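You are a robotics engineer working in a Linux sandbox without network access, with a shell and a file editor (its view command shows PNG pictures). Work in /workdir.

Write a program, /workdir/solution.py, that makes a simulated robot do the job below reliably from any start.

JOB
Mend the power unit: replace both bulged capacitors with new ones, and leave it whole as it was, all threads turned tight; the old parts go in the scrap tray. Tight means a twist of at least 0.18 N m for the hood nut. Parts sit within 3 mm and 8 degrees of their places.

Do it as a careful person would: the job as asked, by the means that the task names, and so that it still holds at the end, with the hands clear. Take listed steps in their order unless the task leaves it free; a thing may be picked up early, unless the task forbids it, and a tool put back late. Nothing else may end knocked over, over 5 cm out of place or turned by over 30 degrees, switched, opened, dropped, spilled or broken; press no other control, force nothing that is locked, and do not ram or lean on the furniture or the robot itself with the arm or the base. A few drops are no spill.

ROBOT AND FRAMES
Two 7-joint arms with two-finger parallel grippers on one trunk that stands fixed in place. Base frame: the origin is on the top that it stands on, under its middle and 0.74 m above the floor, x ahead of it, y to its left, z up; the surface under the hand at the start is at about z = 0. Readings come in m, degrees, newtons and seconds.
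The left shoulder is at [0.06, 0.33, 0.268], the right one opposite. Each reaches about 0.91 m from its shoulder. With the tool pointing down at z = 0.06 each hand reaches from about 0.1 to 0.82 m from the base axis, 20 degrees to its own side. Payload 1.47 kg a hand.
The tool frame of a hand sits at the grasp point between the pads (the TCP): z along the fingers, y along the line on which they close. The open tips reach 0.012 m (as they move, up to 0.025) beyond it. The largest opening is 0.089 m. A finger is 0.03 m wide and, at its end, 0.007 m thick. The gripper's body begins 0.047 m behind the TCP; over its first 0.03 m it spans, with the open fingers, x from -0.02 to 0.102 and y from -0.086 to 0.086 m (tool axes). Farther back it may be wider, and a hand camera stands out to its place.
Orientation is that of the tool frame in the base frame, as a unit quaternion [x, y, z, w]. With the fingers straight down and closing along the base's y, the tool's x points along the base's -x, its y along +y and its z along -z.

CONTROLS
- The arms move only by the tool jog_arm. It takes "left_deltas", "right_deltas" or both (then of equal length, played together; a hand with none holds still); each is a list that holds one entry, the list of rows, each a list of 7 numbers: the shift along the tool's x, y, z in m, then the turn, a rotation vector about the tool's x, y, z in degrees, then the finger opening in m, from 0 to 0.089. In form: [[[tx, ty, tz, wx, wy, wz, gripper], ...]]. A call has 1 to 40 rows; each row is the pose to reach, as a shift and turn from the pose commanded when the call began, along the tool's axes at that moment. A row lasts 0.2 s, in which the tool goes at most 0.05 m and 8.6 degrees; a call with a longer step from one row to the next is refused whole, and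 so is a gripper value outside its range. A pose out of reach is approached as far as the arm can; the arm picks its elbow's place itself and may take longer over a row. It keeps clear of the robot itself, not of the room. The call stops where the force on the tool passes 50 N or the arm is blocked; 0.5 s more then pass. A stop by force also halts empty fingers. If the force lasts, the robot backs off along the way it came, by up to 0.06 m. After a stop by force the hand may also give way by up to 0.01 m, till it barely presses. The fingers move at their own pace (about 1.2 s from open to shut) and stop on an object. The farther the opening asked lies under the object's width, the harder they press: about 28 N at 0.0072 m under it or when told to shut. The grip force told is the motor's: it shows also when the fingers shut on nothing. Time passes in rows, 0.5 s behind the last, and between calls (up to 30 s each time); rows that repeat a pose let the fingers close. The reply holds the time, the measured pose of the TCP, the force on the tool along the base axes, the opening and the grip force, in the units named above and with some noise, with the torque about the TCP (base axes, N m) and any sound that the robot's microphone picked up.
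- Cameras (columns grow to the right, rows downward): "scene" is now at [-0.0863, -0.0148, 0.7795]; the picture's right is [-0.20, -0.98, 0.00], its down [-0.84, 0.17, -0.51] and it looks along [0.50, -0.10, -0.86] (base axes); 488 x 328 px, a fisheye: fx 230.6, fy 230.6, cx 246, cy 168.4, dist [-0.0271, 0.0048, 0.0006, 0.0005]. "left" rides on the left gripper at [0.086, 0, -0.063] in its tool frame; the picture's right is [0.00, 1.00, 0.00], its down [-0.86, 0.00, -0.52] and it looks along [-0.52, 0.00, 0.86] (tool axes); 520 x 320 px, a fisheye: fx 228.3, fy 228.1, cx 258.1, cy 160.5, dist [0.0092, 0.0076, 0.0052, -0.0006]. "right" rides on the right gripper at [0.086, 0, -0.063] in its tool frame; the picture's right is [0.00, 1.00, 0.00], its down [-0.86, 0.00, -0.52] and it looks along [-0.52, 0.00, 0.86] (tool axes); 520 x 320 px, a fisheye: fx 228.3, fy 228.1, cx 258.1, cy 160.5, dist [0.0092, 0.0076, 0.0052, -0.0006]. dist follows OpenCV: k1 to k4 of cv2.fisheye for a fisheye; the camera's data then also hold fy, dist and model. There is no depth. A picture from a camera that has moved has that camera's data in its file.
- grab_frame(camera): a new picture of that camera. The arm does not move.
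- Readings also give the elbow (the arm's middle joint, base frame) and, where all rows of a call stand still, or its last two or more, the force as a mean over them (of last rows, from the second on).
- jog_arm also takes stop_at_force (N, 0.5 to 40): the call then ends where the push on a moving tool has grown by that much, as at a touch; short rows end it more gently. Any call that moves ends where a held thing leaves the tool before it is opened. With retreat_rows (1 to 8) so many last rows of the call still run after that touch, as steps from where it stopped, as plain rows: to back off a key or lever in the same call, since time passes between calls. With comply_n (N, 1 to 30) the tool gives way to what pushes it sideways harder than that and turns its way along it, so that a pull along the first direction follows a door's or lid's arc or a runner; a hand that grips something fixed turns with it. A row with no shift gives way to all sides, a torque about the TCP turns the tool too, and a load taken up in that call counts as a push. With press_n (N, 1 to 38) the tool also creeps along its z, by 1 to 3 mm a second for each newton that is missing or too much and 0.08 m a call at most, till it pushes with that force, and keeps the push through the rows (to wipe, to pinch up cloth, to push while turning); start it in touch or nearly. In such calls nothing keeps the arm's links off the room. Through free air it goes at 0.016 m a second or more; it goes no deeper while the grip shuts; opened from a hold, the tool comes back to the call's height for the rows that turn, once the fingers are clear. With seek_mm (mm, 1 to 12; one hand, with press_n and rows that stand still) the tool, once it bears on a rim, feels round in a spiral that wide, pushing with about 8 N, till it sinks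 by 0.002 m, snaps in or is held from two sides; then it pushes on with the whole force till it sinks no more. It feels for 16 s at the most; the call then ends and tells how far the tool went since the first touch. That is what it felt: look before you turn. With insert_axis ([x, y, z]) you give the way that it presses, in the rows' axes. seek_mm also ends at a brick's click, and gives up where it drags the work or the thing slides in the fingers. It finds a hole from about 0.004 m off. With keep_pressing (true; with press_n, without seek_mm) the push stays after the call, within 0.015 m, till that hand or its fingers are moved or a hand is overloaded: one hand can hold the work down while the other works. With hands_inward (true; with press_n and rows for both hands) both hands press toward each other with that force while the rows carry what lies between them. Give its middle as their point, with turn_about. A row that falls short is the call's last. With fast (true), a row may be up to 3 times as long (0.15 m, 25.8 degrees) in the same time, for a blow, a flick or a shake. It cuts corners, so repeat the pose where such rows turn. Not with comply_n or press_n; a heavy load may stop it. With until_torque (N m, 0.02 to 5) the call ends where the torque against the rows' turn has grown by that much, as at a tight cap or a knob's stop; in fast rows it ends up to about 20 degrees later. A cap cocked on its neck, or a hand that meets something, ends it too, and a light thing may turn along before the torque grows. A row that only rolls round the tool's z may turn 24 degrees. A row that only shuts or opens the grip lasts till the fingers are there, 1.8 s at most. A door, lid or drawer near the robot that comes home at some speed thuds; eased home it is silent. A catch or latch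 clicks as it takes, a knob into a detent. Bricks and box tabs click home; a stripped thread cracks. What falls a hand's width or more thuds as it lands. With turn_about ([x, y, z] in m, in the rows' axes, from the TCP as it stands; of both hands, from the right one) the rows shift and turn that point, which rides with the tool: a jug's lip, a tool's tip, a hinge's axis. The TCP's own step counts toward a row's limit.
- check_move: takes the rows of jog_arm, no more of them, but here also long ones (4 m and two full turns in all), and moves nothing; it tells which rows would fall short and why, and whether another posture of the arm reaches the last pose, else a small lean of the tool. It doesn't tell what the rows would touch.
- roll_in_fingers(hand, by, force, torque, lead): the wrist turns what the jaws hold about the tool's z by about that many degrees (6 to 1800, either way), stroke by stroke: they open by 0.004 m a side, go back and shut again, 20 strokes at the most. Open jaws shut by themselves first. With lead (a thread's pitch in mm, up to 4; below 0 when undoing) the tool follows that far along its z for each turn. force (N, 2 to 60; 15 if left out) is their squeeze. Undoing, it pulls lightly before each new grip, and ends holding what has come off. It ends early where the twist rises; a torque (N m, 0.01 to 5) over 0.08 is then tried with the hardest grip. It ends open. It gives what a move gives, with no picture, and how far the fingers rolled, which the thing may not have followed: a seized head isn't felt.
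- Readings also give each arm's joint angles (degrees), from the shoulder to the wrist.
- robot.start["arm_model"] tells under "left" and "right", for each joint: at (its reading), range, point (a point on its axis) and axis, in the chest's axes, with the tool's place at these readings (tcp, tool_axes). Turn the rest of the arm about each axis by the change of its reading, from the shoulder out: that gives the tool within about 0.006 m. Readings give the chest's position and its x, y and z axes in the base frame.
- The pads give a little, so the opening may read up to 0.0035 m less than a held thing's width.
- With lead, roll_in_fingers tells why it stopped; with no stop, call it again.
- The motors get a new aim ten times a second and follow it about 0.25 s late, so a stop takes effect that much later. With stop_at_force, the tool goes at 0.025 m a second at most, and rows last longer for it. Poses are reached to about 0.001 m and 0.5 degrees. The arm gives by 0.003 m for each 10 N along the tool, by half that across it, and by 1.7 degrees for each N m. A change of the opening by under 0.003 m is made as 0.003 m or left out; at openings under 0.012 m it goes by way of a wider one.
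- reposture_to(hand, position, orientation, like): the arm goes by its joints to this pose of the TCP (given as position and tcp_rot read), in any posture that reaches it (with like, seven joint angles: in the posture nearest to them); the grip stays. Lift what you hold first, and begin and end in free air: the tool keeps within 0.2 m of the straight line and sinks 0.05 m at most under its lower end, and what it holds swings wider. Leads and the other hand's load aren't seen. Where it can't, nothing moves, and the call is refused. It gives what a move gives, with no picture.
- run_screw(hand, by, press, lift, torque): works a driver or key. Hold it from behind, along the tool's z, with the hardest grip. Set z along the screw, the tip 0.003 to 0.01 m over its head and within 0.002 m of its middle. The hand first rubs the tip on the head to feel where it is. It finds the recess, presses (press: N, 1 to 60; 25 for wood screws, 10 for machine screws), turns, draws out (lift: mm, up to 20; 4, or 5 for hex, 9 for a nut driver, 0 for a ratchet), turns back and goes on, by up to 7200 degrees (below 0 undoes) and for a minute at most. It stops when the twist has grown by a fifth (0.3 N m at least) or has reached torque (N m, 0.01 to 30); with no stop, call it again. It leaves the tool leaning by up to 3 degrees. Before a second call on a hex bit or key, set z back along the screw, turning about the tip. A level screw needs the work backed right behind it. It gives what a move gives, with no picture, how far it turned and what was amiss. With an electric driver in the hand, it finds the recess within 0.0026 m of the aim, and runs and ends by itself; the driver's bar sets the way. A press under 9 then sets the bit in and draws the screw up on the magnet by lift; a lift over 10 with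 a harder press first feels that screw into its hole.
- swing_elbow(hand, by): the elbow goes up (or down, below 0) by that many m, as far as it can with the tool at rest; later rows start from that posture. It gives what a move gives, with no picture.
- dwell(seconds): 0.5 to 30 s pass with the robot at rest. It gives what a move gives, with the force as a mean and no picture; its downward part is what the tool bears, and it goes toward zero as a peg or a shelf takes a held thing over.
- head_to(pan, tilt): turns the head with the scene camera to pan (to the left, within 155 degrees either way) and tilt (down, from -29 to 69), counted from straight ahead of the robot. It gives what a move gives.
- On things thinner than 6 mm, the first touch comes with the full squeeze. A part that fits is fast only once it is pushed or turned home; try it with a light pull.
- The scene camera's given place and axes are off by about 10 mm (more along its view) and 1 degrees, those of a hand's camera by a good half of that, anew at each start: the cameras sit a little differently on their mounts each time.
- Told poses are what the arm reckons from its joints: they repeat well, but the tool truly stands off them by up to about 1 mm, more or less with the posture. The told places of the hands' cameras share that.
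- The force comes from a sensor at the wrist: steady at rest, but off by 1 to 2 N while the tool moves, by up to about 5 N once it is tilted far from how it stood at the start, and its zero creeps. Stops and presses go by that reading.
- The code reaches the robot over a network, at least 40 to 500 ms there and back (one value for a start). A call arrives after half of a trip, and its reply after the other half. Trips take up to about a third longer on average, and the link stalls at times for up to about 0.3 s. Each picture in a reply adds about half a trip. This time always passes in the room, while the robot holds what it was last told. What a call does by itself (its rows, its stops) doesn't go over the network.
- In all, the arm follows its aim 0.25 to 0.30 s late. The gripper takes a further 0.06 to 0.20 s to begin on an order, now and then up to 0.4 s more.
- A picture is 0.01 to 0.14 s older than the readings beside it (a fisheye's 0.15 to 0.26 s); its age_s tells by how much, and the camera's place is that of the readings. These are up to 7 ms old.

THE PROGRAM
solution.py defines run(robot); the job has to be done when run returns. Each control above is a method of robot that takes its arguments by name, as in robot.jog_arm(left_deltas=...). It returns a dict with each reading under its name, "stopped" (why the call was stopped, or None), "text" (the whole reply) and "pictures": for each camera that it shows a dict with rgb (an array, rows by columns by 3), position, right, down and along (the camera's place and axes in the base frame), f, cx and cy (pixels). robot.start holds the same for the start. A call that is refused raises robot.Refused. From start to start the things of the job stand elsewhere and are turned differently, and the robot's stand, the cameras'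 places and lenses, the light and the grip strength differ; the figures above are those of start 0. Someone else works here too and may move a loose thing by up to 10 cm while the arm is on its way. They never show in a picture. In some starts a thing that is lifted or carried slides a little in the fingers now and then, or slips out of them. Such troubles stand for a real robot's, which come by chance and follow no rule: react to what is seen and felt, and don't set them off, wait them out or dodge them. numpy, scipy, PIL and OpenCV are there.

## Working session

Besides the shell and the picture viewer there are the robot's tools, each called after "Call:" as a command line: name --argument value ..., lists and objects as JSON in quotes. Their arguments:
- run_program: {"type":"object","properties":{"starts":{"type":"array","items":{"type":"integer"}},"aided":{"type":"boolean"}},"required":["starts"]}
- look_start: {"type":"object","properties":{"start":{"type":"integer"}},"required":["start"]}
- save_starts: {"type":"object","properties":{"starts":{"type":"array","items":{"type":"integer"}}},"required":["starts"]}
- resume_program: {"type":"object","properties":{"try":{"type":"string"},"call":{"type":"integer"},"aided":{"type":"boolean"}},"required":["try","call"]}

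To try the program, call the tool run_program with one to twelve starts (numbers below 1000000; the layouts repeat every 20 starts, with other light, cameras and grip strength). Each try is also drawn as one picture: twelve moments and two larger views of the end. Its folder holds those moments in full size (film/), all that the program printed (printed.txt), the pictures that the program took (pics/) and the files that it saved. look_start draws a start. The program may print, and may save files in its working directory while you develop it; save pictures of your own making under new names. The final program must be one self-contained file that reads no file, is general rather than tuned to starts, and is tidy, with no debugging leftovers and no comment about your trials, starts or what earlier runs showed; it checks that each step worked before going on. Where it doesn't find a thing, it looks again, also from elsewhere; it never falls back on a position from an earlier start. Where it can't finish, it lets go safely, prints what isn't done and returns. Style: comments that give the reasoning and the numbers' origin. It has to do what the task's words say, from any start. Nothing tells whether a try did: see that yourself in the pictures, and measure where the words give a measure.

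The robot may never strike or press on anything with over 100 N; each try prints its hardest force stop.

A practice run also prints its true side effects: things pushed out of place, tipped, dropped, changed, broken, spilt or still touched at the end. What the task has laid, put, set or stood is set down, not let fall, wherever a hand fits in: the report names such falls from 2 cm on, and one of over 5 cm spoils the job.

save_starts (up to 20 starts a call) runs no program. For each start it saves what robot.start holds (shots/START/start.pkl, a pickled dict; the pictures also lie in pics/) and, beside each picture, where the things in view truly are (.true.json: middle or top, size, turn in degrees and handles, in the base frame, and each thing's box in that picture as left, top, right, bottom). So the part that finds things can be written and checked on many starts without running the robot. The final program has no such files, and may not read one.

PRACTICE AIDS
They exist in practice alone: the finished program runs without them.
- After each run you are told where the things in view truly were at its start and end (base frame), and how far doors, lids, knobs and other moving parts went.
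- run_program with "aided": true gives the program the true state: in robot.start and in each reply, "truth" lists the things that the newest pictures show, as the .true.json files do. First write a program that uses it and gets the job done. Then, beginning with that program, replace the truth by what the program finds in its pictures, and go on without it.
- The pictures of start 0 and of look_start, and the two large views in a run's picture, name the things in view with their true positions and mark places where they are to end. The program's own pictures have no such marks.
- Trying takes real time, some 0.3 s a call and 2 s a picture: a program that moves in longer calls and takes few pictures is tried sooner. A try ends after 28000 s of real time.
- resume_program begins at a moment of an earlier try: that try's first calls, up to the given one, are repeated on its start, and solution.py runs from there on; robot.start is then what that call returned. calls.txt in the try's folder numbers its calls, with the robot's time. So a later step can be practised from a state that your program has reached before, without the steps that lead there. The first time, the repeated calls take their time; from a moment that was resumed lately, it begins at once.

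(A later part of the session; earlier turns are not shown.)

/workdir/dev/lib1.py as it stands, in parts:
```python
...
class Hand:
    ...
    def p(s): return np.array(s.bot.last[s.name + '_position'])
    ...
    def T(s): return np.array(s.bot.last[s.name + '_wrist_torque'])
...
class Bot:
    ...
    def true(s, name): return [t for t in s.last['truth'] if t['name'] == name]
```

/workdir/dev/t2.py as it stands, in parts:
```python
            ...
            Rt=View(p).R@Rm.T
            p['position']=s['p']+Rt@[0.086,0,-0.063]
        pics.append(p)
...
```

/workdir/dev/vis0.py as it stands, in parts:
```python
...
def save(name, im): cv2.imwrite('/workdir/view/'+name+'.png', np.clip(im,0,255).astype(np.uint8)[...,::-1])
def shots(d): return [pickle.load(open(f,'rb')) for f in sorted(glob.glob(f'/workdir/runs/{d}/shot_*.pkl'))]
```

View /workdir/view/m.png

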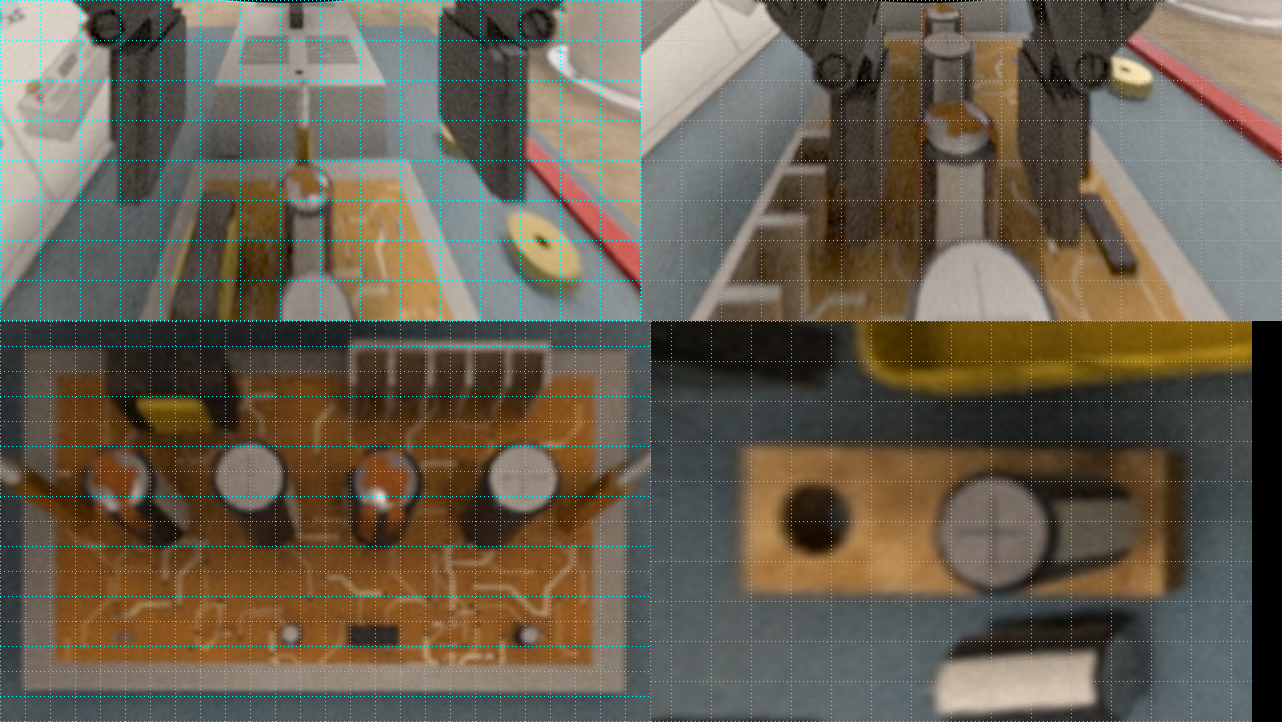

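```bash
mkdir -p /workdir/src; cd /workdir/src; cat > s1_base.py <<'E'
"""Mend the power unit: swap its two bulged capacitors for the spares and close it again.

The left hand does the work and its camera does the seeing.  Lengths are in m, angles in
degrees, forces in N.  Sizes of parts were measured in rectified pictures and by touch.
"""
from collections import namedtuple

import cv2
import numpy as np
from scipy.optimize import least_squares
from scipy.spatial.transform import Rotation

# ---------------------------------------------------------------------------- the parts

MAT_Z = 0.008                    # top of the job board; the table round it is at 0
BOARD_Z = 0.026                  # circuit board, on which the capacitors and the hood stand
BAR_Z = 0.075                    # top of the clamp bar in its place
HOOD_Z = 0.077                   # top of the hood in its place
STUD_Z = 0.092                   # tips of the two studs
HOLDER_Z = 0.024                 # top of the wooden holder for spares
TRAY_Z, TRAY_FLOOR_Z = 0.032, 0.012
STUDS = (0.098, -0.098)          # along the unit from its middle, like the sockets
SOCKETS = (-0.066, -0.022, 0.022, 0.066)
HOLES = (-0.035, 0.035)          # along the holder from its middle
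CAP_R, CAP_H, PIN_H = 0.0125, 0.040, 0.007
STRIPE = 33.0                    # the pale polarity stripe spans this angle to either side
NUT_R, NUT_H, PITCH = 0.013, 0.013, 0.001
BAR_H, HOOD_H, HANDLE_H = 0.008, 0.051, 0.020


# ---------------------------------------------------------------------------- geometry

def turn(axis, degrees):
    return Rotation.from_euler(axis, degrees, degrees=True).as_matrix()


def wrap(degrees, period=360):
    return (degrees + period / 2) % period - period / 2


def heading(vector):
    return np.degrees(np.arctan2(vector[1], vector[0]))


def apart(a, b):
    """Distance on the level."""
    return np.hypot(a[0] - b[0], a[1] - b[1])


def at_height(point, z):
    return np.array([point[0], point[1], z])


class Pose:
    """A place and an orientation; calling it takes local points to the outer frame."""

    def __init__(self, p=(0, 0, 0), R=np.eye(3)):
        self.p, self.R = np.array(p, float), R

    def __call__(self, points):
        return self.p + np.asarray(points, float) @ self.R.T

    def __matmul__(self, other):
        return Pose(self(other.p), self.R @ other.R)

    def local(self, points):
        return (np.asarray(points, float) - self.p) @ self.R

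    def inverse(self):
        return Pose(-self.p @ self.R, self.R.T)

    def nudged(self, step):
        """Shifted by step[:3] in the outer frame, turned by step[3:] about its own axes."""
        return Pose(self.p + step[:3], self.R @ Rotation.from_rotvec(step[3:], degrees=True).as_matrix())

    @property
    def yaw(self):
        return heading(self.R[:, 0])


def level(point, z, yaw):
    return Pose(at_height(point, z), turn('z', yaw))


E
cat > s2_vision.py <<'E'
# ---------------------------------------------------------------------------- shapes
# A shape lists the edges that an eye at a given place sees of a part, as short pieces in the
# part's own frame.  Seen from the eye, each piece has the higher "tone" on its left; the tone
# is a mix of red, green and blue that sets the part off from what lies round it.

Shape = namedtuple('Shape', 'edges tone size')
PALE, WARM, RED = (0.3, 0.4, 0.3), (0.7, 0.6, -1.0), (1.2, -1.2, 0.0)


def chop(corners, step, closed=True):
    """The line through the corners, cut into pieces no longer than step."""
    corners = np.asarray(corners, float)
    starts, ends = (corners, np.roll(corners, -1, 0)) if closed else (corners[:-1], corners[1:])
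    counts = np.maximum(np.ceil(np.linalg.norm(ends - starts, axis=1) / step), 1).astype(int)
    side = np.repeat(np.arange(len(starts)), counts)
    index = np.arange(len(side)) - np.repeat(np.cumsum(counts) - counts, counts)
    shares = (index[:, None] + [0, 1]) / counts[side, None]
    return starts[side, None] + shares[..., None] * (ends - starts)[side, None]


def circle(radius, z, y=0.0, count=24):
    angles = np.arange(count) * 2 * np.pi / count
    return np.column_stack([radius * np.cos(angles), y + radius * np.sin(angles), np.full(count, z)])


def rectangle(half_x, half_y, z, x=0.0, y=0.0):
    return np.array([[x + half_x, y + half_y, z], [x - half_x, y + half_y, z],
                     [x - half_x, y - half_y, z], [x + half_x, y - half_y, z]])


def silhouette(top, depth, eye, step):
    """Outline, as the eye sees it, of the convex prism that reaches depth below the face top."""
    corners = np.vstack([top, top - [0, 0, depth]])
    ahead = corners.mean(0) - eye
    across = np.cross(ahead, np.eye(3)[np.argmin(np.abs(ahead))])
    seen = (corners - eye) @ np.column_stack([across, np.cross(across, ahead), ahead])
    flat = (seen[:, :2] / seen[:, 2:] * 1000).astype(np.float32)
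    return chop(corners[cv2.convexHull(flat, returnPoints=False).ravel()], step)


def sunk(pieces):
    """The same edges with the lower tone inside: a hole, a slot or a dark body."""
    return pieces[:, ::-1]


# Four groups of eight vent slots; the origin is the middle of the hood's top.
VENTS = np.vstack([sunk(chop(rectangle(0.0212, 0.0012, 0, x, y + 0.00636 * (k - 3.5)), 0.011))
                   for x in (-0.0288, 0.0288) for y in (-0.0617, 0.0617) for k in range(8)])


def hood_edges(eye):
    return np.vstack([VENTS, chop(rectangle(0.063, 0.114, 0), 0.012)])


def board_edges(eye):
    return chop(rectangle(0.057, 0.108, 0), 0.005)


def bar_edges(eye):
    parts = [silhouette(rectangle(0.008, 0.107, 0), BAR_H, eye, 0.004)]
    for y in STUDS:
        # One sees through a hole between the near half of its top rim and the far half of
        # its lower rim, but only when looking down steeply.
        towards = eye - [0, y, 0]
        if np.hypot(*towards[:2]) < 0.6 * towards[2]:
            for z, side in ((0, 1), (-BAR_H, -1)):
                rim = chop(circle(0.004, z, y, 16), 0.004)
                parts.append(sunk(rim[side * (rim.mean(1) - [0, y, z]) @ towards > 0]))
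    return np.vstack(parts)


def nut_edges(eye):
    return np.vstack([silhouette(circle(NUT_R, 0), NUT_H, eye, 0.004), sunk(chop(circle(0.003, 0, count=8), 0.004))])


def holder_edges(eye):
    body = silhouette(rectangle(0.018, 0.053, 0), HOLDER_Z - MAT_Z, eye, 0.004)
    return np.vstack([body] + [sunk(chop(circle(0.00825, 0, y, 16), 0.004)) for y in HOLES])


def tray_edges(eye):
    rim = np.vstack([circle(0.010, 0, count=12) + corner for corner in rectangle(0.038, 0.055, 0)])
    return silhouette(rim, TRAY_Z - MAT_Z, eye, 0.006)


def cap_marks(eye):
    """The pale stripe (towards x) and the bare top (towards z); the origin is the body's middle."""
    angles = np.radians(np.linspace(-STRIPE, STRIPE, 5))
    arc = np.column_stack([CAP_R * np.cos(angles), CAP_R * np.sin(angles), np.full(5, 0.001 - CAP_H / 2)])
    stripe = chop(np.vstack([arc, arc[::-1] * [1, 1, -1]]), 0.004)
    middles = stripe.mean(1)
    sight = (eye - middles) / np.linalg.norm(eye - middles, axis=1, keepdims=True)
    parts = [stripe[(middles * sight)[:, :2].sum(1) > 0.2 * CAP_R]]
    if eye[2] - CAP_H / 2 > 0.35 * np.linalg.norm(eye):
        parts.append(chop(circle(0.0108, CAP_H / 2), 0.004))
    return np.vstack(parts)


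def cap_edges(eye):
    body = sunk(silhouette(circle(CAP_R, CAP_H / 2), CAP_H, eye, 0.004))
    middles = body.mean(1)
    on_stripe = np.abs(heading(middles.T)) < STRIPE + 10
    return np.vstack([body[~on_stripe], cap_marks(eye)])


HOOD = Shape(hood_edges, PALE, 0.135)
BOARD = Shape(board_edges, WARM, 0.125)
BAR = Shape(bar_edges, RED, 0.112)
NUT = Shape(nut_edges, WARM, 0.028)
HOLDER = Shape(holder_edges, WARM, 0.070)
TRAY = Shape(tray_edges, WARM, 0.100)
CAP = Shape(cap_edges, PALE, 0.040)
HELD_CAP = Shape(cap_marks, PALE, 0.040)       # the dark fingers hide the body's outline


def lying(towards, roll=0):
    """A capacitor on its side, its top pointing to the given heading; stripe up at roll 0."""
    return turn('z', towards + 180) @ turn('y', -90) @ turn('z', roll)


# ---------------------------------------------------------------------------- seeing

Match = namedtuple('Match', 'pose quality evidence')
FAINT = 0.04                     # tone step per pixel, over brightness, that is half an edge


def sample(image, pixels):
    """Values of the image between its pixels; zero outside it."""
    flat = np.asarray(pixels, np.float32).reshape(-1, pixels.shape[-2], 2)
    values = cv2.remap(image, flat, None, cv2.INTER_CUBIC)
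    return values.reshape(pixels.shape[:-1] + image.shape[2:])


def slopes(rgb, tone):
    """Gradient of a tone, relative to the brightness there so that shade does not matter."""
    smooth = cv2.GaussianBlur(rgb, (0, 0), 0.7)
    plane = smooth @ np.float32(tone)
    light = cv2.GaussianBlur(rgb.max(2), (0, 0), 3) + 12
    return np.dstack([cv2.Sobel(plane, cv2.CV_32F, 1, 0), cv2.Sobel(plane, cv2.CV_32F, 0, 1)]) / (8 * light[..., None])


def saturate(gradient):
    """Keeps an edge's direction and caps its strength, so that no one edge outvotes the rest."""
    return gradient / np.sqrt((gradient ** 2).sum(-1, keepdims=True) + FAINT ** 2)


class View:
    """One picture of the hand's fisheye camera, with the tool's pose when it was taken."""

    def __init__(self, picture, tool, mount):
        self.lens, self.rgb = picture, picture['rgb'].astype(np.float32)
        self.tool, self.eye = tool, tool @ mount
        self.gradients = {}

    def pixels(self, points):
        ray = self.eye.local(points)
        radius = np.hypot(ray[..., 0], ray[..., 1]) + 1e-12
        angle = np.arctan2(radius, ray[..., 2])
        scale = angle * np.polyval([*self.lens['dist'][::-1], 1], angle ** 2) / radius
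        return ray[..., :2] * scale[..., None] * [self.lens['f'], self.lens['fy']] + [self.lens['cx'], self.lens['cy']]

    def shows(self, points):
        pixels = self.pixels(points)
        return np.all((pixels > 4) & (pixels < np.subtract(self.rgb.shape[1::-1], 5)), -1)

    def colours(self, points):
        return sample(self.rgb, self.pixels(points))

    def gradient(self, tone):
        if tone not in self.gradients:
            self.gradients[tone] = slopes(self.rgb, tone)
        return self.gradients[tone]

    def plan(self, centre, half, step):
        """The level plane through centre as seen from above: x to the right, y upward."""
        offsets = np.arange(-half, half + 1) * step
        x, y = np.meshgrid(offsets, -offsets)
        return self.colours(centre + np.dstack([x, y, 0 * x]))


def left_normals(ends):
    """Normals, as long as the pieces, of pieces given in picture coordinates (rows downward)."""
    run = ends[:, 1] - ends[:, 0]
    return np.column_stack([run[:, 1], -run[:, 0]])


def search(view, shape, centre, reach, turns):
    """Slides the shape's edges over the level plane through centre, in each of the turns.

    Returns the best placement within reach of centre."""
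    height = view.eye.p[2] - centre[2]
    step = np.linalg.norm(view.eye.p - centre) / view.lens['f']         # about one pixel
    half, slide = int(shape.size / step), int(reach / step) + 1
    field = saturate(slopes(view.plan(centre, half + slide, step), shape.tone))
    field = cv2.GaussianBlur(field, (0, 0), 0.8)
    best = Match(None, 0, -np.inf)
    for R in turns:
        pose = Pose(centre, R)
        rays = pose(shape.edges(pose.local(view.eye.p))) - view.eye.p
        if not len(rays):
            continue
        ends = (view.eye.p + rays * height / -rays[..., 2:] - centre)[..., :2] * [1, -1] / step
        normals = left_normals(ends)
        cells = np.clip(np.rint(ends.mean(1)).astype(int) + half, 0, 2 * half)
        kernel = np.zeros((2 * half + 1, 2 * half + 1, 2), np.float32)
        np.add.at(kernel, (cells[:, 1], cells[:, 0]), normals)
        _, score, _, (column, row) = cv2.minMaxLoc(cv2.matchTemplate(field, kernel, cv2.TM_CCORR))
        length = np.linalg.norm(normals, axis=1).sum()
        # Turns show different amounts of edge: prefer the one that explains the most of them.
        evidence = (score - 0.3 * length) * step
        if evidence > best.evidence:
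            shift = np.array([column - slide, slide - row, 0]) * step
            best = Match(Pose(centre + shift, R), score / length, evidence)
    return best


def trace(view, shape, pose, reach):
    """For each piece of edge in view, finds the steepest step of tone within reach (pixels).

    Returns the pieces' middles (own frame), normals and lengths (pixels), where along the
    normal the step lies, and how well the picture agrees with the edge as it is placed now."""
    pieces = shape.edges(pose.local(view.eye.p))
    pieces = pieces[view.shows(pose(pieces.mean(1)))]
    if not len(pieces):
        return None
    middles = pieces.mean(1)
    normals = left_normals(view.pixels(pose(pieces)))
    lengths = np.linalg.norm(normals, axis=1) + 1e-9
    normals /= lengths[:, None]
    offsets = np.arange(-reach, reach + 0.01, 0.125)
    spots = view.pixels(pose(middles))[:, None] + offsets[:, None] * normals[:, None]
    gradient = sample(view.gradient(shape.tone), spots)
    steepness = np.einsum('ijk,ik->ij', gradient, normals)
    peak = steepness.argmax(1)
    rows = np.arange(len(peak))
    agreement = np.einsum('ijk,ik->ij', saturate(gradient), normals)
    found = np.clip(agreement[rows, peak], 0, 1) * (peak > 0) * (peak < len(offsets) - 1)
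    goals = (spots[rows, peak] * normals).sum(1)
    return middles, normals, lengths, goals, found, agreement[:, len(offsets) // 2]


def fit(views, shape, guess, rise=0.0, tilt=0.0, spin=20.0):
    """Moves the guess until the shape's edges lie on those of the pictures.

    rise (m), tilt and spin (about the part's own z) say how far the guess may be off."""
    slack = np.maximum([0.01, 0.01, rise, tilt, tilt, spin], 1e-7)
    step = np.zeros(6)
    for reach in (3.0, 2.0, 1.5, 1.5):
        traces = [(view, trace(view, shape, guess.nudged(step * slack), reach)) for view in views]
        traces = [(view, found) for view, found in traces if found]

        def misfit(step):
            pose = guess.nudged(step * slack)
            return np.concatenate([step] + [((view.pixels(pose(middles)) * normals).sum(1) - goals) * found
                                            * np.sqrt(np.minimum(lengths, 6) / 2)
                                            for view, (middles, normals, lengths, goals, found, _) in traces])

        step = least_squares(misfit, step, loss='soft_l1', f_scale=0.5, max_nfev=6).x
    pose = guess.nudged(step * slack)
    traces = [found for found in (trace(view, shape, pose, 0.125) for view in views) if found]
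    lengths = np.concatenate([[0]] + [found[2] for found in traces])
    agreement = np.concatenate([[0]] + [found[5] for found in traces])
    whole = sum(np.linalg.norm(left_normals(view.pixels(pose(shape.edges(pose.local(view.eye.p))))), axis=1).sum()
                for view in views)
    # Edges outside the picture count half against the match, so that a sliver cannot pass.
    quality = lengths @ agreement / max((lengths.sum() + whole) / 2, 1)
    return Match(pose, quality, lengths @ (agreement - 0.4))


def scan(view, shape, centre, span, turns):
    """Rough placements within span of centre, best first.

    A part with some height looks different from place to place, so the area goes by tiles."""
    count = int(np.ceil(span / (1.2 * shape.size)))
    offsets = (np.arange(count) * 2 + 1 - count) * span / count
    tiles = [centre + [x, y, 0] for x in offsets for y in offsets]
    matches = [search(view, shape, tile, span / count, turns) for tile in tiles if count == 1 or view.shows(tile)]
    return sorted((match for match in matches if match.pose), key=lambda match: -match.quality)


def calibrate(views, mount, hood):
    """The camera's true seat on the hand and the hood's pose, from several views of the hood.

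    The told seat is off by some millimetres, more than a pin's or a stud's play.  The hood's
    vents make a sharp pattern, and only the true seat lets all views agree on where it is."""
    marks = rectangle(0.05, 0.085, 0)
    for _ in range(2):
        views = [View(view.lens, view.tool, mount) for view in views]
        seen = []
        for view in views:
            rough = [search(view, HOOD, hood.p + [0, 0, rise], 0.025, [hood.R @ turn('z', a) for a in (-2, 0, 2)])
                     for rise in (-0.008, 0, 0.008)]
            match = fit([view], HOOD, max(rough, key=lambda m: m.quality).pose, rise=0.02, tilt=3)
            if match.quality > 0.4:
                seen.append((view, view.pixels(match.pose(marks))))
        if len(seen) < 4:
            return mount, hood, np.inf

        def solution(x):
            return mount.nudged(x[:6] * np.repeat([0.001, 1], 3)), hood.nudged([x[6] / 1000, x[7] / 1000, 0, 0, 0, x[8]])

        def misfit(x):
            seat, place = solution(x)
            for view, _ in seen:
                view.eye = view.tool @ seat
            return np.concatenate([(view.pixels(place(marks)) - pixels).ravel() for view, pixels in seen])

        result = least_squares(misfit, np.zeros(9), loss='soft_l1', f_scale=0.5)
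        mount, hood = solution(result.x)
    return mount, hood, np.sqrt(np.mean(result.fun ** 2))


E
cd ../dev; cat > vis1.py <<'E'
import pickle, glob, json, time, sys
exec(open('/workdir/src/s1_base.py').read()); exec(open('/workdir/src/s2_vision.py').read())
def save(name, im): cv2.imwrite('/workdir/view/'+name+'.png', np.clip(im,0,255).astype(np.uint8)[...,::-1])
def shots(d): return [pickle.load(open(f,'rb')) for f in sorted(glob.glob(f'/workdir/runs/{d}/shot_*.pkl'))]
_a=np.arctan2(0.5175,0.8557)
M0=Pose([0.086,0,-0.063],np.array([[0,-np.cos(_a),-np.sin(_a)],[1,0,0],[0,-np.sin(_a),np.cos(_a)]]))
def campose(p):
    u,_,vt=np.linalg.svd(np.column_stack([p['right'],p['down'],p['along']])); return Pose(p['position'],u@vt)
def mkview(s,mount=M0):
    t=campose(s['pic'])@M0.inverse()
    if 'p' in s: t.p=np.array(s['p'])
    return View(s['pic'],t,mount)
def load(f):
    j=json.load(open(f.replace('.png','.json'))); j['rgb']=cv2.imread(f)[...,::-1].copy(); return dict(pic=j)
def draw(view,shape,pose,sc=4,half=50,im=None,size=None):
    c=view.pixels(pose.p); 
    if size: sc=size/(2*half)
    Mx=np.array([[-sc,0,sc*(half+c[0])],[0,-sc,sc*(half+c[1])]])
    n=int(2*half*sc)
    im=cv2.warpAffine(255*(view.rgb/255)**0.7,Mx,(n,n),flags=cv2.INTER_CUBIC)
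    im=np.clip(im,0,255).astype(np.uint8)
    for a,b in view.pixels(pose(shape.edges(pose.local(view.eye.p))))@Mx[:,:2].T+Mx[:,2]:
        m=(a+b)/2; cv2.circle(im,tuple(int(v*16) for v in m),16,(0,255,0),-1,cv2.LINE_AA,4)
    return im
def grid(ims,cols):
    h=max(i.shape[0] for i in ims); w=max(i.shape[1] for i in ims)
    ims=[np.pad(i,((0,h-i.shape[0]),(0,w-i.shape[1]),(0,0))) for i in ims]; ims+=[ims[0]*0]*(-len(ims)%cols)
    return np.vstack([np.hstack(ims[i:i+cols]) for i in range(0,len(ims),cols)])
def tr(s,name): return [t for t in s['truth'] if t['name']==name and 'centre' in t]
E
cat > t5.py <<'E'
from vis1 import *
cal={}
for d in sorted(glob.glob('/workdir/runs/009_*')+glob.glob('/workdir/runs/010_*')):
    d=d.split('/')[-1]; S=shots(d); H=[s for s in S if s['tag']=='hood'] or S[:5]
    t=tr(S[0],'vented hood')[0]
    V=[mkview(s) for s in H]
    t0=time.time()
    m=scan(V[0],HOOD,np.array([0.37,0.1,HOOD_Z]),0.16,[turn('z',a) for a in range(-30,31,3)])[0]
    t1=time.time()
    mount,hood,rms=calibrate(V,M0,m.pose)
    q=[fit([mkview(s,mount)],HOOD,hood) for s in H]
    cal[d]=(mount.p,mount.R)
    print(d,round(m.quality,2),np.round((mount.p-M0.p)*1000,1),np.round(Rotation.from_matrix(M0.R.T@mount.R).as_rotvec(degrees=True),2),np.round((hood.p[:2]-t['centre'][:2])*1000,2),round(hood.yaw,2),round(rms,2),np.round([x.quality for x in q],2),np.round([np.hypot(*(x.pose.p-hood.p)[:2])*1000 for x in q],2),round(t1-t0,1),round(time.time()-t1,1))
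pickle.dump(cal,open('cal.pkl','wb'))
E
python3 t5.py
```

```text
009_start0 0.62 [ 3.7 -8.5 -3.8] [ 0.65 -0.36  0.43] [ 0.11 -0.14] -0.39 0.13 [0.96 0.95 0.95 0.95 0.95] [0.16 0.08 0.11 0.02 0.18] 0.3 1.3
009_start11 0.56 [2.3 0.3 3.1] [-0.08 -0.1   0.95] [-0.19 -0.39] -0.47 0.14 [0.97 0.94 0.95 0.97 0.95] [0.15 0.14 0.16 0.06 0.16] 0.3 1.3
009_start15 0.88 [-2.4  3.6  0.1] [0.1  0.36 0.7 ] [ 0.13 -0.28] -0.29 0.16 [0.97 0.96 0.96 0.97 0.95] [0.27 0.05 0.09 0.12 0.17] 0.4 2.2
009_start18 0.55 [ 9.4 -2.9 -9.8] [-0.12  0.31  0.24] [ 0.62 -0.25] 0.04 0.14 [0.97 0.96 0.97 0.97 0.96] [0.21 0.07 0.21 0.17 0.17] 0.4 2.2
010_start20 0.76 [-5.4 -7.3 -3.1] [0.07 0.7  0.27] [ 0.32 -0.03] -0.07 0.2 [0.97 0.97 0.96 0.95] [0.27 0.15 0.19 0.32] 0.6 1.8
010_start21 0.5 [ 8.  -4.2 -8.3] [-0.7   0.38  0.5 ] [ 0.13 -0.22] -0.08 0.31 [0.96 0.96 0.95 0.95] [0.5  0.49 0.3  0.34] 0.7 1.7
010_start22 0.45 [ 4.   4.  -3.6] [-0.52  0.06  0.87] [ 0.41 -0.03] -0.1 0.15 [0.97 0.97 0.96 0.95] [0.23 0.14 0.11 0.21] 0.6 1.7
010_start23 0.43 [ 4.8 -0.4  0.9] [0.06 0.46 0.73] [ 0.76 -0.52] -0.26 0.23 [0.97 0.97 0.97 0.96] [0.23 0.13 0.18 0.35] 0.7 1.8
010_start24 0.38 [-0.6 -7.   2.5] [0.46 0.46 0.05] [  0.78 123.47] -0.23 1.42 [0.49 0.5  0.51 0.52] [0.38 1.41 0.17 0.17] 0.6 1.2
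010_start26 0.49 [ 4.5  2.2 -8.2] [ 0.08  0.11 -0.57] [0.26 0.02] 0.13 0.11 [0.96 0.96 0.95 0.75] [0.09 0.05 0.16 0.05] 0.4 1.7
010_start27 0.38 [-7.3 -2.2  3.4] [ 0.19  0.09 -0.38] [  -1.09 -124.04] -0.2 0.46 [0.54 0.51 0.54 0.56] [0.1  0.2  0.18 0.12] 0.6 1.5
010_start28 0.32 [-0.9 -8.4  3. ] [0.51 0.2  0.88] [  -0.24 -124.11] -0.1 0.3 [0.53 0.5  0.54 0.54] [0.71 0.17 0.14 0.05] 0.5 1.5
010_start31 0.39 [-4.7  2.6  0.9] [0.44 0.57 0.26] [  0.52 123.19] -0.23 0.19 [0.49 0.51 0.5  0.53] [0.21 0.17 0.09 0.26] 0.6 1.2
010_start36 0.34 [ 4.6 -5.7 -3.2] [ 0.1  -0.48  0.38] [   0.49 -123.69] 0.01 0.37 [0.53 0.49 0.48 0.57] [0.91 0.34 0.08 0.1 ] 0.4 1.5
010_start38 0.35 [ 8.2 -1.8 -6.2] [-0.59  0.38 -0.3 ] [  0.16 123.42] -0.13 0.2 [0.49 0.51 0.5  0.52] [0.18 0.4  0.02 0.16] 0.7 1.2
010_start39 0.39 [-5.6  2.9  9.4] [ 0.37 -0.21  0.92] [-0.07 -0.43] -0.28 0.16 [0.96 0.96 0.95 0.94] [0.23 0.18 0.08 0.06] 0.6 1.7
```

```bash
cd /workdir/dev; cat > t5.py <<'E'
from vis1 import *
def rough_hood(view,centre,span):
    turns=[turn('z',a) for a in range(-45,46,3)]
    ms=[scan(view,HOOD,at_height(centre,HOOD_Z+r),span,turns)[0] for r in (-0.012,-0.006,0,0.006,0.012)]
    return max((fit([view],HOOD,m.pose,rise=0.02,tilt=3) for m in ms),key=lambda m:m.quality)
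for k in range(20):
    s=pickle.load(open(f'/workdir/shots/{k}/start.pkl','rb'))
    t=[x for x in json.load(open(glob.glob(f'/workdir/shots/{k}/pics/*scene.true.json')[0]))]
    if isinstance(t[0],str): t=json.load(open(glob.glob(f'/workdir/shots/{k}/pics/*scene.true.json')[0]))['things']
    t=[x for x in t if x['name']=='vented hood'][0]
    tool=Pose(s['left_position'],Rotation.from_quat(s['left_tcp_rot']).as_matrix())
    mt=tool.inverse()@campose(s['pictures']['left'])
    v=View(s['pictures']['left'],tool,mt); t0=time.time()
    m=rough_hood(v,np.array([0.37,0.1,0]),0.16)
    print(k,s['left_position'],np.round(mt.p*1000,1),np.round(Rotation.from_matrix(M0.R.T@mt.R).as_rotvec(degrees=True),2),round(m.quality,2),np.round((m.pose.p-t['centre'])*1000),round(m.pose.yaw,1),round(time.time()-t0,1))
cal={}
for d in sorted(glob.glob('/workdir/runs/009_*')+glob.glob('/workdir/runs/010_*')):
    d=d.split('/')[-1]; S=shots(d); H=[s for s in S if s['tag']=='hood'] or S[:5]
    t=tr(S[0],'vented hood')[0]
    V=[mkview(s) for s in H]
    mount,hood,rms=calibrate(V,M0,level(np.array(t['centre'])+[0.008,-0.008,0],HOOD_Z,1))
    cal[d]=(mount.p,mount.R)
    print(d,np.round((hood.p[:2]-t['centre'][:2])*1000,2),round(hood.yaw,2),round(rms,2))
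pickle.dump(cal,open('cal.pkl','wb'))
E
python3 t5.py
```

```text
0 [0.3632, 0.1466, 0.3093] [ 86.4   0.9 -63.7] [ 0.05 -0.05 -0.01] 0.91 [ 6. 10. 14.] 0.2 1.6
1 [0.357, 0.1604, 0.3169] [ 85.7   0.5 -63.6] [0.09 0.09 0.07] 0.95 [11.  0.  9.] 0.0 1.7
2 [0.4029, 0.228, 0.2723] [ 87.   -0.2 -63.7] [0.07 0.04 0.1 ] 0.93 [-2. -4. 16.] -0.3 2.1
3 [0.3366, 0.2007, 0.361] [ 85.9  -0.8 -63.3] [-0.07  0.13  0.01] 0.96 [ 4. -6. 20.] -0.3 1.3
4 [0.4557, 0.2012, 0.3143] [ 86.6   0.4 -63.7] [ 0.02 -0.05 -0.08] 0.97 [ 1.  0. 18.] -0.1 1.6
5 [0.445, 0.266, 0.2627] [ 85.9  -1.  -63.6] [ 0.08  0.03 -0.09] 0.88 [ 5.  1. 23.] -0.3 2.2
6 [0.4051, 0.3827, 0.2864] [ 85.9   1.  -63.9] [ 0.03 -0.05  0.01] 0.95 [-2.  4.  9.] -0.4 1.3
7 [0.4128, 0.2089, 0.2703] [ 86.9   0.6 -63.8] [ 0.02 -0.04 -0.05] 0.92 [-1. -2. 20.] -0.5 2.1
8 [0.3477, 0.3058, 0.3596] [ 87.1   0.7 -63.8] [ 0.01  0.   -0.09] 0.84 [-2.  1. 18.] -0.1 1.1
9 [0.4152, 0.2053, 0.3155] [ 86.7  -1.  -63.8] [ 0.06 -0.09  0.02] 0.87 [-6.  1. 20.] -0.6 1.7
10 [0.4157, 0.2033, 0.2849] [ 86.7  -0.7 -63.6] [ 0.09 -0.02 -0.02] 0.97 [-8.  0. 17.] 0.2 2.1
11 [0.458, 0.2099, 0.2641] [ 85.5   1.1 -63.8] [ 0.09 -0.01  0.  ] 0.97 [ 3. -0. 19.] 0.4 2.2
12 [0.4053, 0.2801, 0.3264] [ 85.3  -0.8 -63.6] [-0.03  0.02  0.01] 0.95 [-3. -0. 11.] -0.2 1.3
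13 [0.4149, 0.2046, 0.3067] [ 85.3   0.  -64. ] [-0.03 -0.11 -0.06] 0.97 [-12.  -5.  32.] -0.3 1.8
14 [0.4771, 0.4055, 0.3107] [ 85.2  -0.9 -63. ] [-0.03 -0.05  0.04] 0.58 [ 8. -6.  8.] -0.6 1.0
15 [0.4121, 0.2111, 0.3245] [ 85.9  -1.2 -63.9] [ 0.02 -0.08 -0.04] 0.97 [-1. -8. 17.] 0.0 1.6
16 [0.3519, 0.3004, 0.3343] [ 87.   -0.3 -63.6] [-0.01 -0.01 -0.1 ] 0.95 [-3.  1. 20.] 0.3 1.2
17 [0.422, 0.1899, 0.275] [ 85.8  -0.8 -63.4] [-0.07  0.01 -0.12] 0.95 [ 0.  2. 22.] 0.3 2.5
18 [0.3644, 0.1441, 0.3379] [ 86.7   0.5 -63.5] [-0.09 -0.05  0.07] 0.93 [9. 1. 7.] 0.0 1.3
19 [0.4195, 0.1965, 0.2991] [ 85.6   0.6 -63.8] [ 0.14 -0.07  0.08] 0.95 [-3.  6. 21.] 0.2 1.7
009_start0 [ 0.11 -0.14] -0.38 0.13
009_start11 [-0.19 -0.39] -0.45 0.14
009_start15 [ 0.13 -0.28] -0.3 0.16
009_start18 [ 0.62 -0.25] 0.03 0.15
010_start20 [ 0.32 -0.03] -0.08 0.2
010_start21 [ 0.13 -0.23] -0.09 0.31
010_start22 [ 0.42 -0.03] -0.1 0.15
010_start23 [ 0.76 -0.52] -0.25 0.23
010_start24 [0.21 1.74] -0.25 1.48
010_start26 [0.26 0.02] 0.13 0.1
010_start27 [-0.63 -0.52] -0.07 0.13
010_start28 [-0.2  -0.67] -0.16 0.31
010_start31 [ 0.06 -0.43] -0.22 0.2
010_start36 [0.48 0.  ] -0.02 0.21
010_start38 [-0.13 -0.36] -0.1 0.27
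010_start39 [-0.07 -0.43] -0.28 0.16
```

```bash
cd /workdir/dev; cat > t6.py <<'E'
from vis1 import *
cal=pickle.load(open('cal.pkl','rb'))
LIE=MAT_Z+CAP_R
def cands(view,centre,span):
    out=[]
    for z,turns in ((LIE,[lying(h,r) for h in range(0,180,15) for r in (0,60,-60,180)]),(HOLDER_Z+CAP_H/2,[turn('z',a) for a in range(0,360,45)])):
        for m in scan(view,CAP,at_height(centre,z),span,turns)[:8]:
            if z==LIE:
                h=heading(m.pose.R[:,2]); tt=[lying(h+d+f,r) for d in (-7,0,7) for f in (0,180) for r in (0,30,-30,60,-60,90,-90,180)]
            else: tt=[turn('z',a) for a in range(0,360,20)]
            m=search(view,CAP,m.pose.p,0.005,tt)
            out.append(fit([view],CAP,m.pose,rise=0.002,tilt=5 if z==LIE else 0))
    out.sort(key=lambda m:-m.evidence); keep=[]
    for m in out:
        if all(apart(m.pose.p,k.pose.p)>0.02 for k in keep): keep.append(m)
    return keep
ims=[]
for d in ['009_start0','009_start11','009_start15','009_start18']+[f'010_start{k}' for k in (20,21,22,23,24,31,38,39)]:
    S=shots(d); mount=Pose(*cal[d]); sv=[s for s in S if s['tag']=='survey'] or S[5:7]
    u=np.array(tr(S[0],'vented hood')[0]['centre'])
    T=[t for s in S for t in tr(s,'capacitor')]
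    for s in sv:
        v=mkview(s,mount); t0=time.time()
        C=cands(v,s['p']+[0.02,0,0],0.2)
        txt=[]
        for m in C[:5]:
            t=min(T,key=lambda t:apart(t['centre'],m.pose.p)); e=apart(t['centre'],m.pose.p)
            txt.append(f"{'*' if e<0.01 else ' '}{'S' if m.pose.R[2,2]>0.9 else 'L'} q{m.quality:.2f} e{m.evidence:.0f}")
        n=len({tuple(np.round(t['centre'],2)) for t in T if v.shows(np.array(t['centre']))})
        print(d,n,' |'.join(txt),round(time.time()-t0,1))
E
python3 t6.py
```

```text
009_start0 1  L q0.72 e56 |*L q0.64 e46 | L q0.83 e31 | L q0.78 e31 | L q0.75 e31 2.4
009_start0 2 *L q0.92 e82 |*S q0.64 e29 | L q0.68 e21 | L q0.66 e19 | L q0.55 e9 2.5
009_start11 1  L q0.78 e36 | L q0.86 e34 | L q0.81 e32 | L q0.69 e27 |*L q0.60 e26 2.4
009_start11 2 *L q0.92 e76 | L q0.67 e21 | L q0.65 e17 | L q0.66 e11 | L q0.49 e6 2.5
009_start15 1 *L q0.71 e47 | L q0.84 e33 | L q0.70 e29 | L q0.77 e28 | L q0.77 e28 2.5
009_start15 2 *L q0.89 e85 | L q0.77 e28 |*L q0.58 e27 | L q0.57 e14 | L q0.53 e14 2.7
009_start18 1 *L q0.89 e80 | L q0.84 e33 | L q0.80 e29 | L q0.72 e28 | L q0.80 e28 2.4
009_start18 2 *L q0.84 e74 |*L q0.64 e45 | L q0.65 e19 | L q0.69 e16 | L q0.56 e10 2.8
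010_start20 2  L q0.89 e33 | L q0.85 e30 | L q0.84 e28 | L q0.79 e26 | L q0.78 e21 2.5
010_start20 2 *S q0.65 e29 | L q0.60 e17 |*L q0.51 e16 | S q0.50 e9 | L q0.53 e9 2.6
010_start21 2  L q0.90 e32 | L q0.70 e22 | L q0.68 e20 | L q0.67 e19 | L q0.66 e15 2.5
010_start21 2 *L q0.90 e73 |*S q0.61 e23 | L q0.52 e12 | S q0.54 e11 | L q0.49 e6 2.4
010_start22 2 *L q0.90 e75 | L q0.90 e32 | L q0.80 e29 | L q0.76 e27 | L q0.76 e20 2.5
010_start22 2 *L q0.88 e71 | L q0.64 e17 | L q0.55 e12 | L q0.52 e8 | L q0.46 e7 2.5
010_start23 2 *L q0.90 e78 | L q0.71 e35 | L q0.90 e33 | L q0.84 e29 | L q0.78 e28 2.4
010_start23 2 *L q0.93 e70 |*L q0.89 e68 | L q0.59 e11 | L q0.54 e9 | L q0.57 e7 2.5
010_start24 2 *L q0.87 e68 | L q0.88 e31 | L q0.84 e29 | L q0.73 e25 | L q0.75 e20 2.0
010_start24 2 *L q0.86 e71 | L q0.64 e20 | L q0.62 e14 | L q0.59 e12 | L q0.52 e9 1.8
010_start31 2 *L q0.94 e83 | L q0.85 e29 | L q0.72 e24 | L q0.70 e23 | L q0.77 e22 1.8
010_start31 2 *L q0.88 e63 | L q0.75 e17 | L q0.62 e14 | L q0.53 e8 | L q0.55 e7 1.8
010_start38 2 *L q0.91 e70 | L q0.86 e30 | L q0.74 e25 | L q0.67 e20 | L q0.74 e19 1.8
010_start38 2 *L q0.92 e73 |*L q0.62 e31 | L q0.51 e9 | L q0.54 e8 | L q0.52 e8 1.8
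010_start39 2 *S q0.78 e42 | L q0.89 e33 | L q0.76 e27 | L q0.81 e27 | L q0.73 e25 1.8
010_start39 2 *L q0.90 e74 | L q0.62 e18 |*S q0.53 e13 | L q0.56 e13 | L q0.52 e7 1.8
```

```bash
cd /workdir/dev; cat > t7.py <<'E'
from vis1 import *
cal=pickle.load(open('cal.pkl','rb'))
ims=[]
for d in ['009_start11','010_start20','010_start22','010_start31']:
    S=shots(d); sv=[s for s in S if s['tag']=='survey'] or S[5:7]
    ims.append(np.ascontiguousarray(sv[1]['pic']['rgb'][::-1,::-1]))
save('m',cv2.resize(grid(ims,2),None,fx=1.3,fy=1.3,interpolation=cv2.INTER_CUBIC))
E
python3 t7.py
```

```text
(no output)
```

View /workdir/view/m.png

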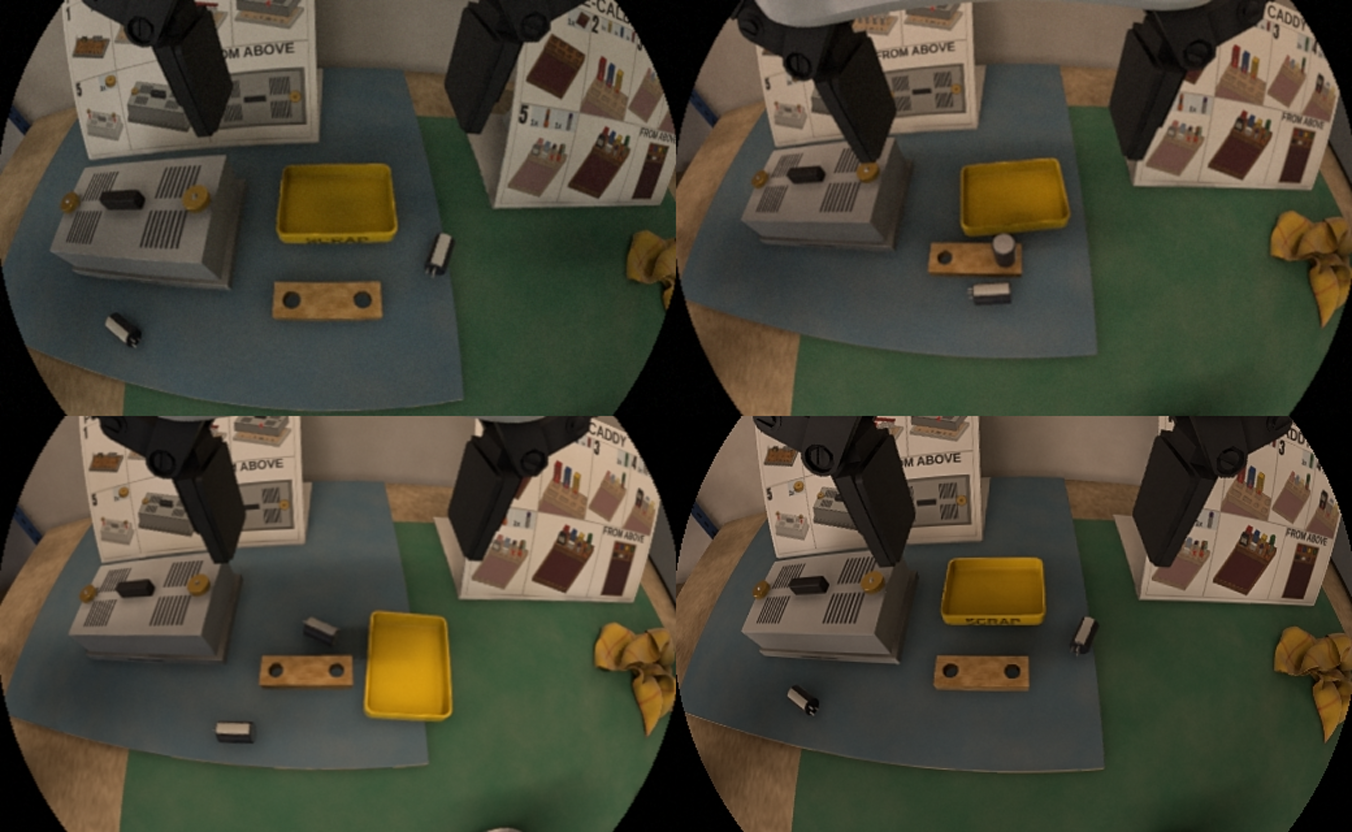

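```bash
cd /workdir/src; python3 - <<'E'
s=open('s2_vision.py').read()
old=s[s.index("def search("):s.index("def trace(")]
new='''def search(view, shape, centre, reach, turns):
    """Slides the shape's edges over the level plane through centre, in each of the turns.

    Returns the placements within reach of centre that beat their neighbours, best first."""
    height = view.eye.p[2] - centre[2]
    step = np.linalg.norm(view.eye.p - centre) / view.lens['f']         # about one pixel
    half, slide = int(shape.size / step), int(reach / step) + 1
    field = saturate(slopes(view.plan(centre, half + slide, step), shape.tone))
    field = cv2.GaussianBlur(field, (0, 0), 0.8)
    scores, lengths = [], []
    for R in turns:
        pose = Pose(centre, R)
        rays = pose(shape.edges(pose.local(view.eye.p))) - view.eye.p
        ends = (view.eye.p + rays * height / -rays[..., 2:] - centre)[..., :2] * [1, -1] / step
        normals = left_normals(ends)
        cells = np.clip(np.rint(ends.mean(1)).astype(int) + half, 0, 2 * half)
        kernel = np.zeros((2 * half + 1, 2 * half + 1, 2), np.float32)
        np.add.at(kernel, (cells[:, 1], cells[:, 0]), normals)
        lengths.append(np.linalg.norm(normals, axis=1).sum() + 1e-9)
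        # Turns show different amounts of edge: prefer the one that explains the most of them.
        scores.append(cv2.matchTemplate(field, kernel, cv2.TM_CCORR) - np.float32(0.25 * lengths[-1]))
    best, which = np.max(scores, 0), np.argmax(scores, 0)
    rows, columns = np.nonzero(best == cv2.dilate(best, np.ones((int(0.02 / step) | 1,) * 2)))
    peaks = sorted(zip(best[rows, columns], rows, columns), reverse=True)[:4]
    return [Match(Pose(centre + np.array([column - slide, slide - row, 0]) * step, turns[which[row, column]]),
                  score / lengths[which[row, column]] + 0.25, score) for score, row, column in peaks]


'''
s=s.replace(old,new)
old=s[s.index("    matches = [search(view, shape, tile"):s.index("def calibrate(")]
new='''    return sorted((match for tile in tiles if count == 1 or view.shows(tile)
                   for match in search(view, shape, tile, span / count, turns)), key=lambda match: -match.evidence)


'''
s=s.replace(old,new)
s=s.replace("[hood.R @ turn('z', a) for a in (-2, 0, 2)])\n","[hood.R @ turn('z', a) for a in (-2, 0, 2)])[0]\n")
open('s2_vision.py','w').write(s)
E
cd ../dev; cat > t8.py <<'E'
from vis1 import *
cal=pickle.load(open('cal.pkl','rb'))
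LIE=MAT_Z+CAP_R
def pins(views,pose):
    out=[]
    for end in (-1,1):
        val=[]
        for v in views:
            if end*pose.local(v.eye.p)[2] < -0.03: continue
            side=np.cross(pose.R[:,2],v.eye.p-pose.p); side/=np.linalg.norm(side)
            al=end*(CAP_H/2+np.linspace(0.002,0.006,5))
            P=pose.p+al[:,None,None]*pose.R[:,2]+np.linspace(-0.009,0.009,37)[None,:,None]*side
            prof=v.colours(P)[...,2].mean(0).astype(np.float32)
            top=prof-cv2.morphologyEx(prof[None],cv2.MORPH_OPEN,np.ones((1,9)))[0]
            val.append(top.max()/(prof.mean()+12))
        out.append(np.round(val,2))
    return out
ims=[]
for d in [f'010_start{k}' for k in (20,21,22,23,24,31,38,39)]:
    S=shots(d); mount=Pose(*cal[d])
    A=[s for s in S if s['tag']=='capA']; B=[s for s in S if s['tag']=='capB']
    for a,b in zip(A,B):
        va,vb=mkview(a,mount),mkview(b,mount)
        t=min(tr(a,'capacitor'),key=lambda t:apart(t['centre'],a['p']-[0.035,0,0]))
        c=np.array(t['centre'])+[0.004,-0.003,0]; t0=time.time()
        res=[]
        for z,tt in ((LIE,[lying(h,r) for h in range(0,180,10) for r in (0,25,-25,55,-55,90,-90,180)]),(HOLDER_Z+CAP_H/2,[turn('z',x) for x in range(0,360,15)])):
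            for v in (va,vb):
                m=search(v,CAP,at_height(c,z),0.012,tt)[0]
                res.append(fit([va,vb],CAP,m.pose,rise=0.005,tilt=8))
        m=max(res,key=lambda m:m.evidence); P=m.pose
        up=P.local(P.p+[0,0,1])
        pn=pins([va,vb],P)
        if abs(up[2])<0.7 and np.mean(pn[1] if len(pn[1]) else [0])>np.mean(pn[0] if len(pn[0]) else [0]):
            P=P@Pose(R=turn('x',180))
        m=fit([va,vb],CAP,P,rise=0.005,tilt=8); P=m.pose; up=P.local(P.p+[0,0,1])
        e=P([0,0,-0.0035])-t['centre']
        print(d,'q',np.round([r.quality for r in res],2),round(m.quality,2),'err',np.round(e*1000,1),'tilt',round(np.degrees(np.arccos(P.R[2,2])),1),t['tilt'],'top',round(wrap(heading(P.R[:,2])-t['yaw']+90),1) if t['tilt'] else round(P.yaw,1),'roll',round(heading(up)),'pins',pn,round(time.time()-t0,1))
        ims+=[draw(va,CAP,P,half=36,size=180),draw(vb,CAP,P,half=36,size=180)]
save('m',grid(ims,8))
E
python3 t8.py
```

```text
010_start20 q [0.77 0.77 0.15 0.09] 0.76 err [ 1.2 -0.3 -0.4] tilt 87.2 90 top -0.0 roll 11 pins [array([0.05, 0.07], dtype=float32), array([0.75], dtype=float32)] 0.6
010_start20 q [0.2  0.2  0.87 0.85] 0.85 err [ 0.8 -0.2 -1.3] tilt 1.0 0 top -95.0 roll 75 pins [array([], dtype=float64), array([0.08, 0.07], dtype=float32)] 0.6
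010_start21 q [0.87 0.87 0.08 0.05] 0.87 err [-4.7 -5.6 -0.6] tilt 92.1 90 top 179.7 roll -11 pins [array([0.02, 0.04], dtype=float32), array([], dtype=float64)] 0.5
010_start21 q [0.37 0.23 0.79 0.84] 0.85 err [ 0.6  0.2 -1.3] tilt 1.5 0 top -92.6 roll 70 pins [array([], dtype=float64), array([0.03, 0.06], dtype=float32)] 0.5
010_start22 q [0.85 0.85 0.17 0.27] 0.84 err [ 1.  -0.2  0.2] tilt 88.5 90 top -0.1 roll 12 pins [array([0.01, 0.03], dtype=float32), array([0.7], dtype=float32)] 0.5
010_start22 q [0.91 0.91 0.26 0.21] 0.91 err [ 0.4  0.2 -0.1] tilt 88.0 90 top -0.8 roll 12 pins [array([0.03, 0.02], dtype=float32), array([0.43], dtype=float32)] 0.5
010_start23 q [0.93 0.93 0.06 0.18] 0.93 err [ 0.6 -0.4 -0.6] tilt 89.7 90 top 0.1 roll 13 pins [array([0.41, 0.71], dtype=float32), array([0.04], dtype=float32)] 0.6
010_start23 q [0.92 0.92 0.3  0.34] 0.92 err [ 2.8 -0.6 -7.6] tilt 89.0 90 top -0.3 roll 13 pins [array([0.63, 0.94], dtype=float32), array([], dtype=float64)] 0.5
010_start24 q [0.76 0.7  0.2  0.1 ] 0.75 err [ 0.7  2.4 -2.1] tilt 89.5 90 top -0.1 roll 9 pins [array([0.98, 1.26], dtype=float32), array([], dtype=float64)] 0.6
010_start24 q [0.6  0.61 0.2  0.16] 0.61 err [-0.5  2.8 -1.5] tilt 90.2 90 top 0.1 roll -6 pins [array([1.15, 1.35], dtype=float32), array([], dtype=float64)] 0.6
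010_start31 q [0.84 0.77 0.21 0.13] 0.84 err [ 0.9 -0.5 -0.8] tilt 92.0 90 top -0.7 roll 16 pins [array([1.01, 1.15], dtype=float32), array([0.08], dtype=float32)] 0.6
010_start31 q [0.82 0.68 0.17 0.14] 0.82 err [-0.7 -0.8 -1.6] tilt 86.2 90 top -1.0 roll 16 pins [array([0.07], dtype=float32), array([0.94], dtype=float32)] 0.6
010_start38 q [0.81 0.81 0.21 0.19] 0.77 err [ 0.7 -0.2 -0.3] tilt 88.4 90 top 0.1 roll 13 pins [array([0.05, 0.05], dtype=float32), array([0.89], dtype=float32)] 0.5
010_start38 q [0.58 0.55 0.21 0.15] 0.58 err [ 2.5 -1.6 -5.1] tilt 86.8 104 top 125.0 roll -8 pins [array([0.04, 0.03], dtype=float32), array([1.07], dtype=float32)] 0.5
010_start39 q [0.18 0.24 0.78 0.78] 0.78 err [ 0.5 -0.4 -0.9] tilt 1.3 0 top -89.3 roll 56 pins [array([], dtype=float64), array([0.03, 0.02], dtype=float32)] 0.6
010_start39 q [0.87 0.87 0.04 0.17] 0.87 err [ 1.  -0.  -0.2] tilt 90.2 90 top -0.0 roll 14 pins [array([0.51, 0.75], dtype=float32), array([0.03], dtype=float32)] 0.6
```

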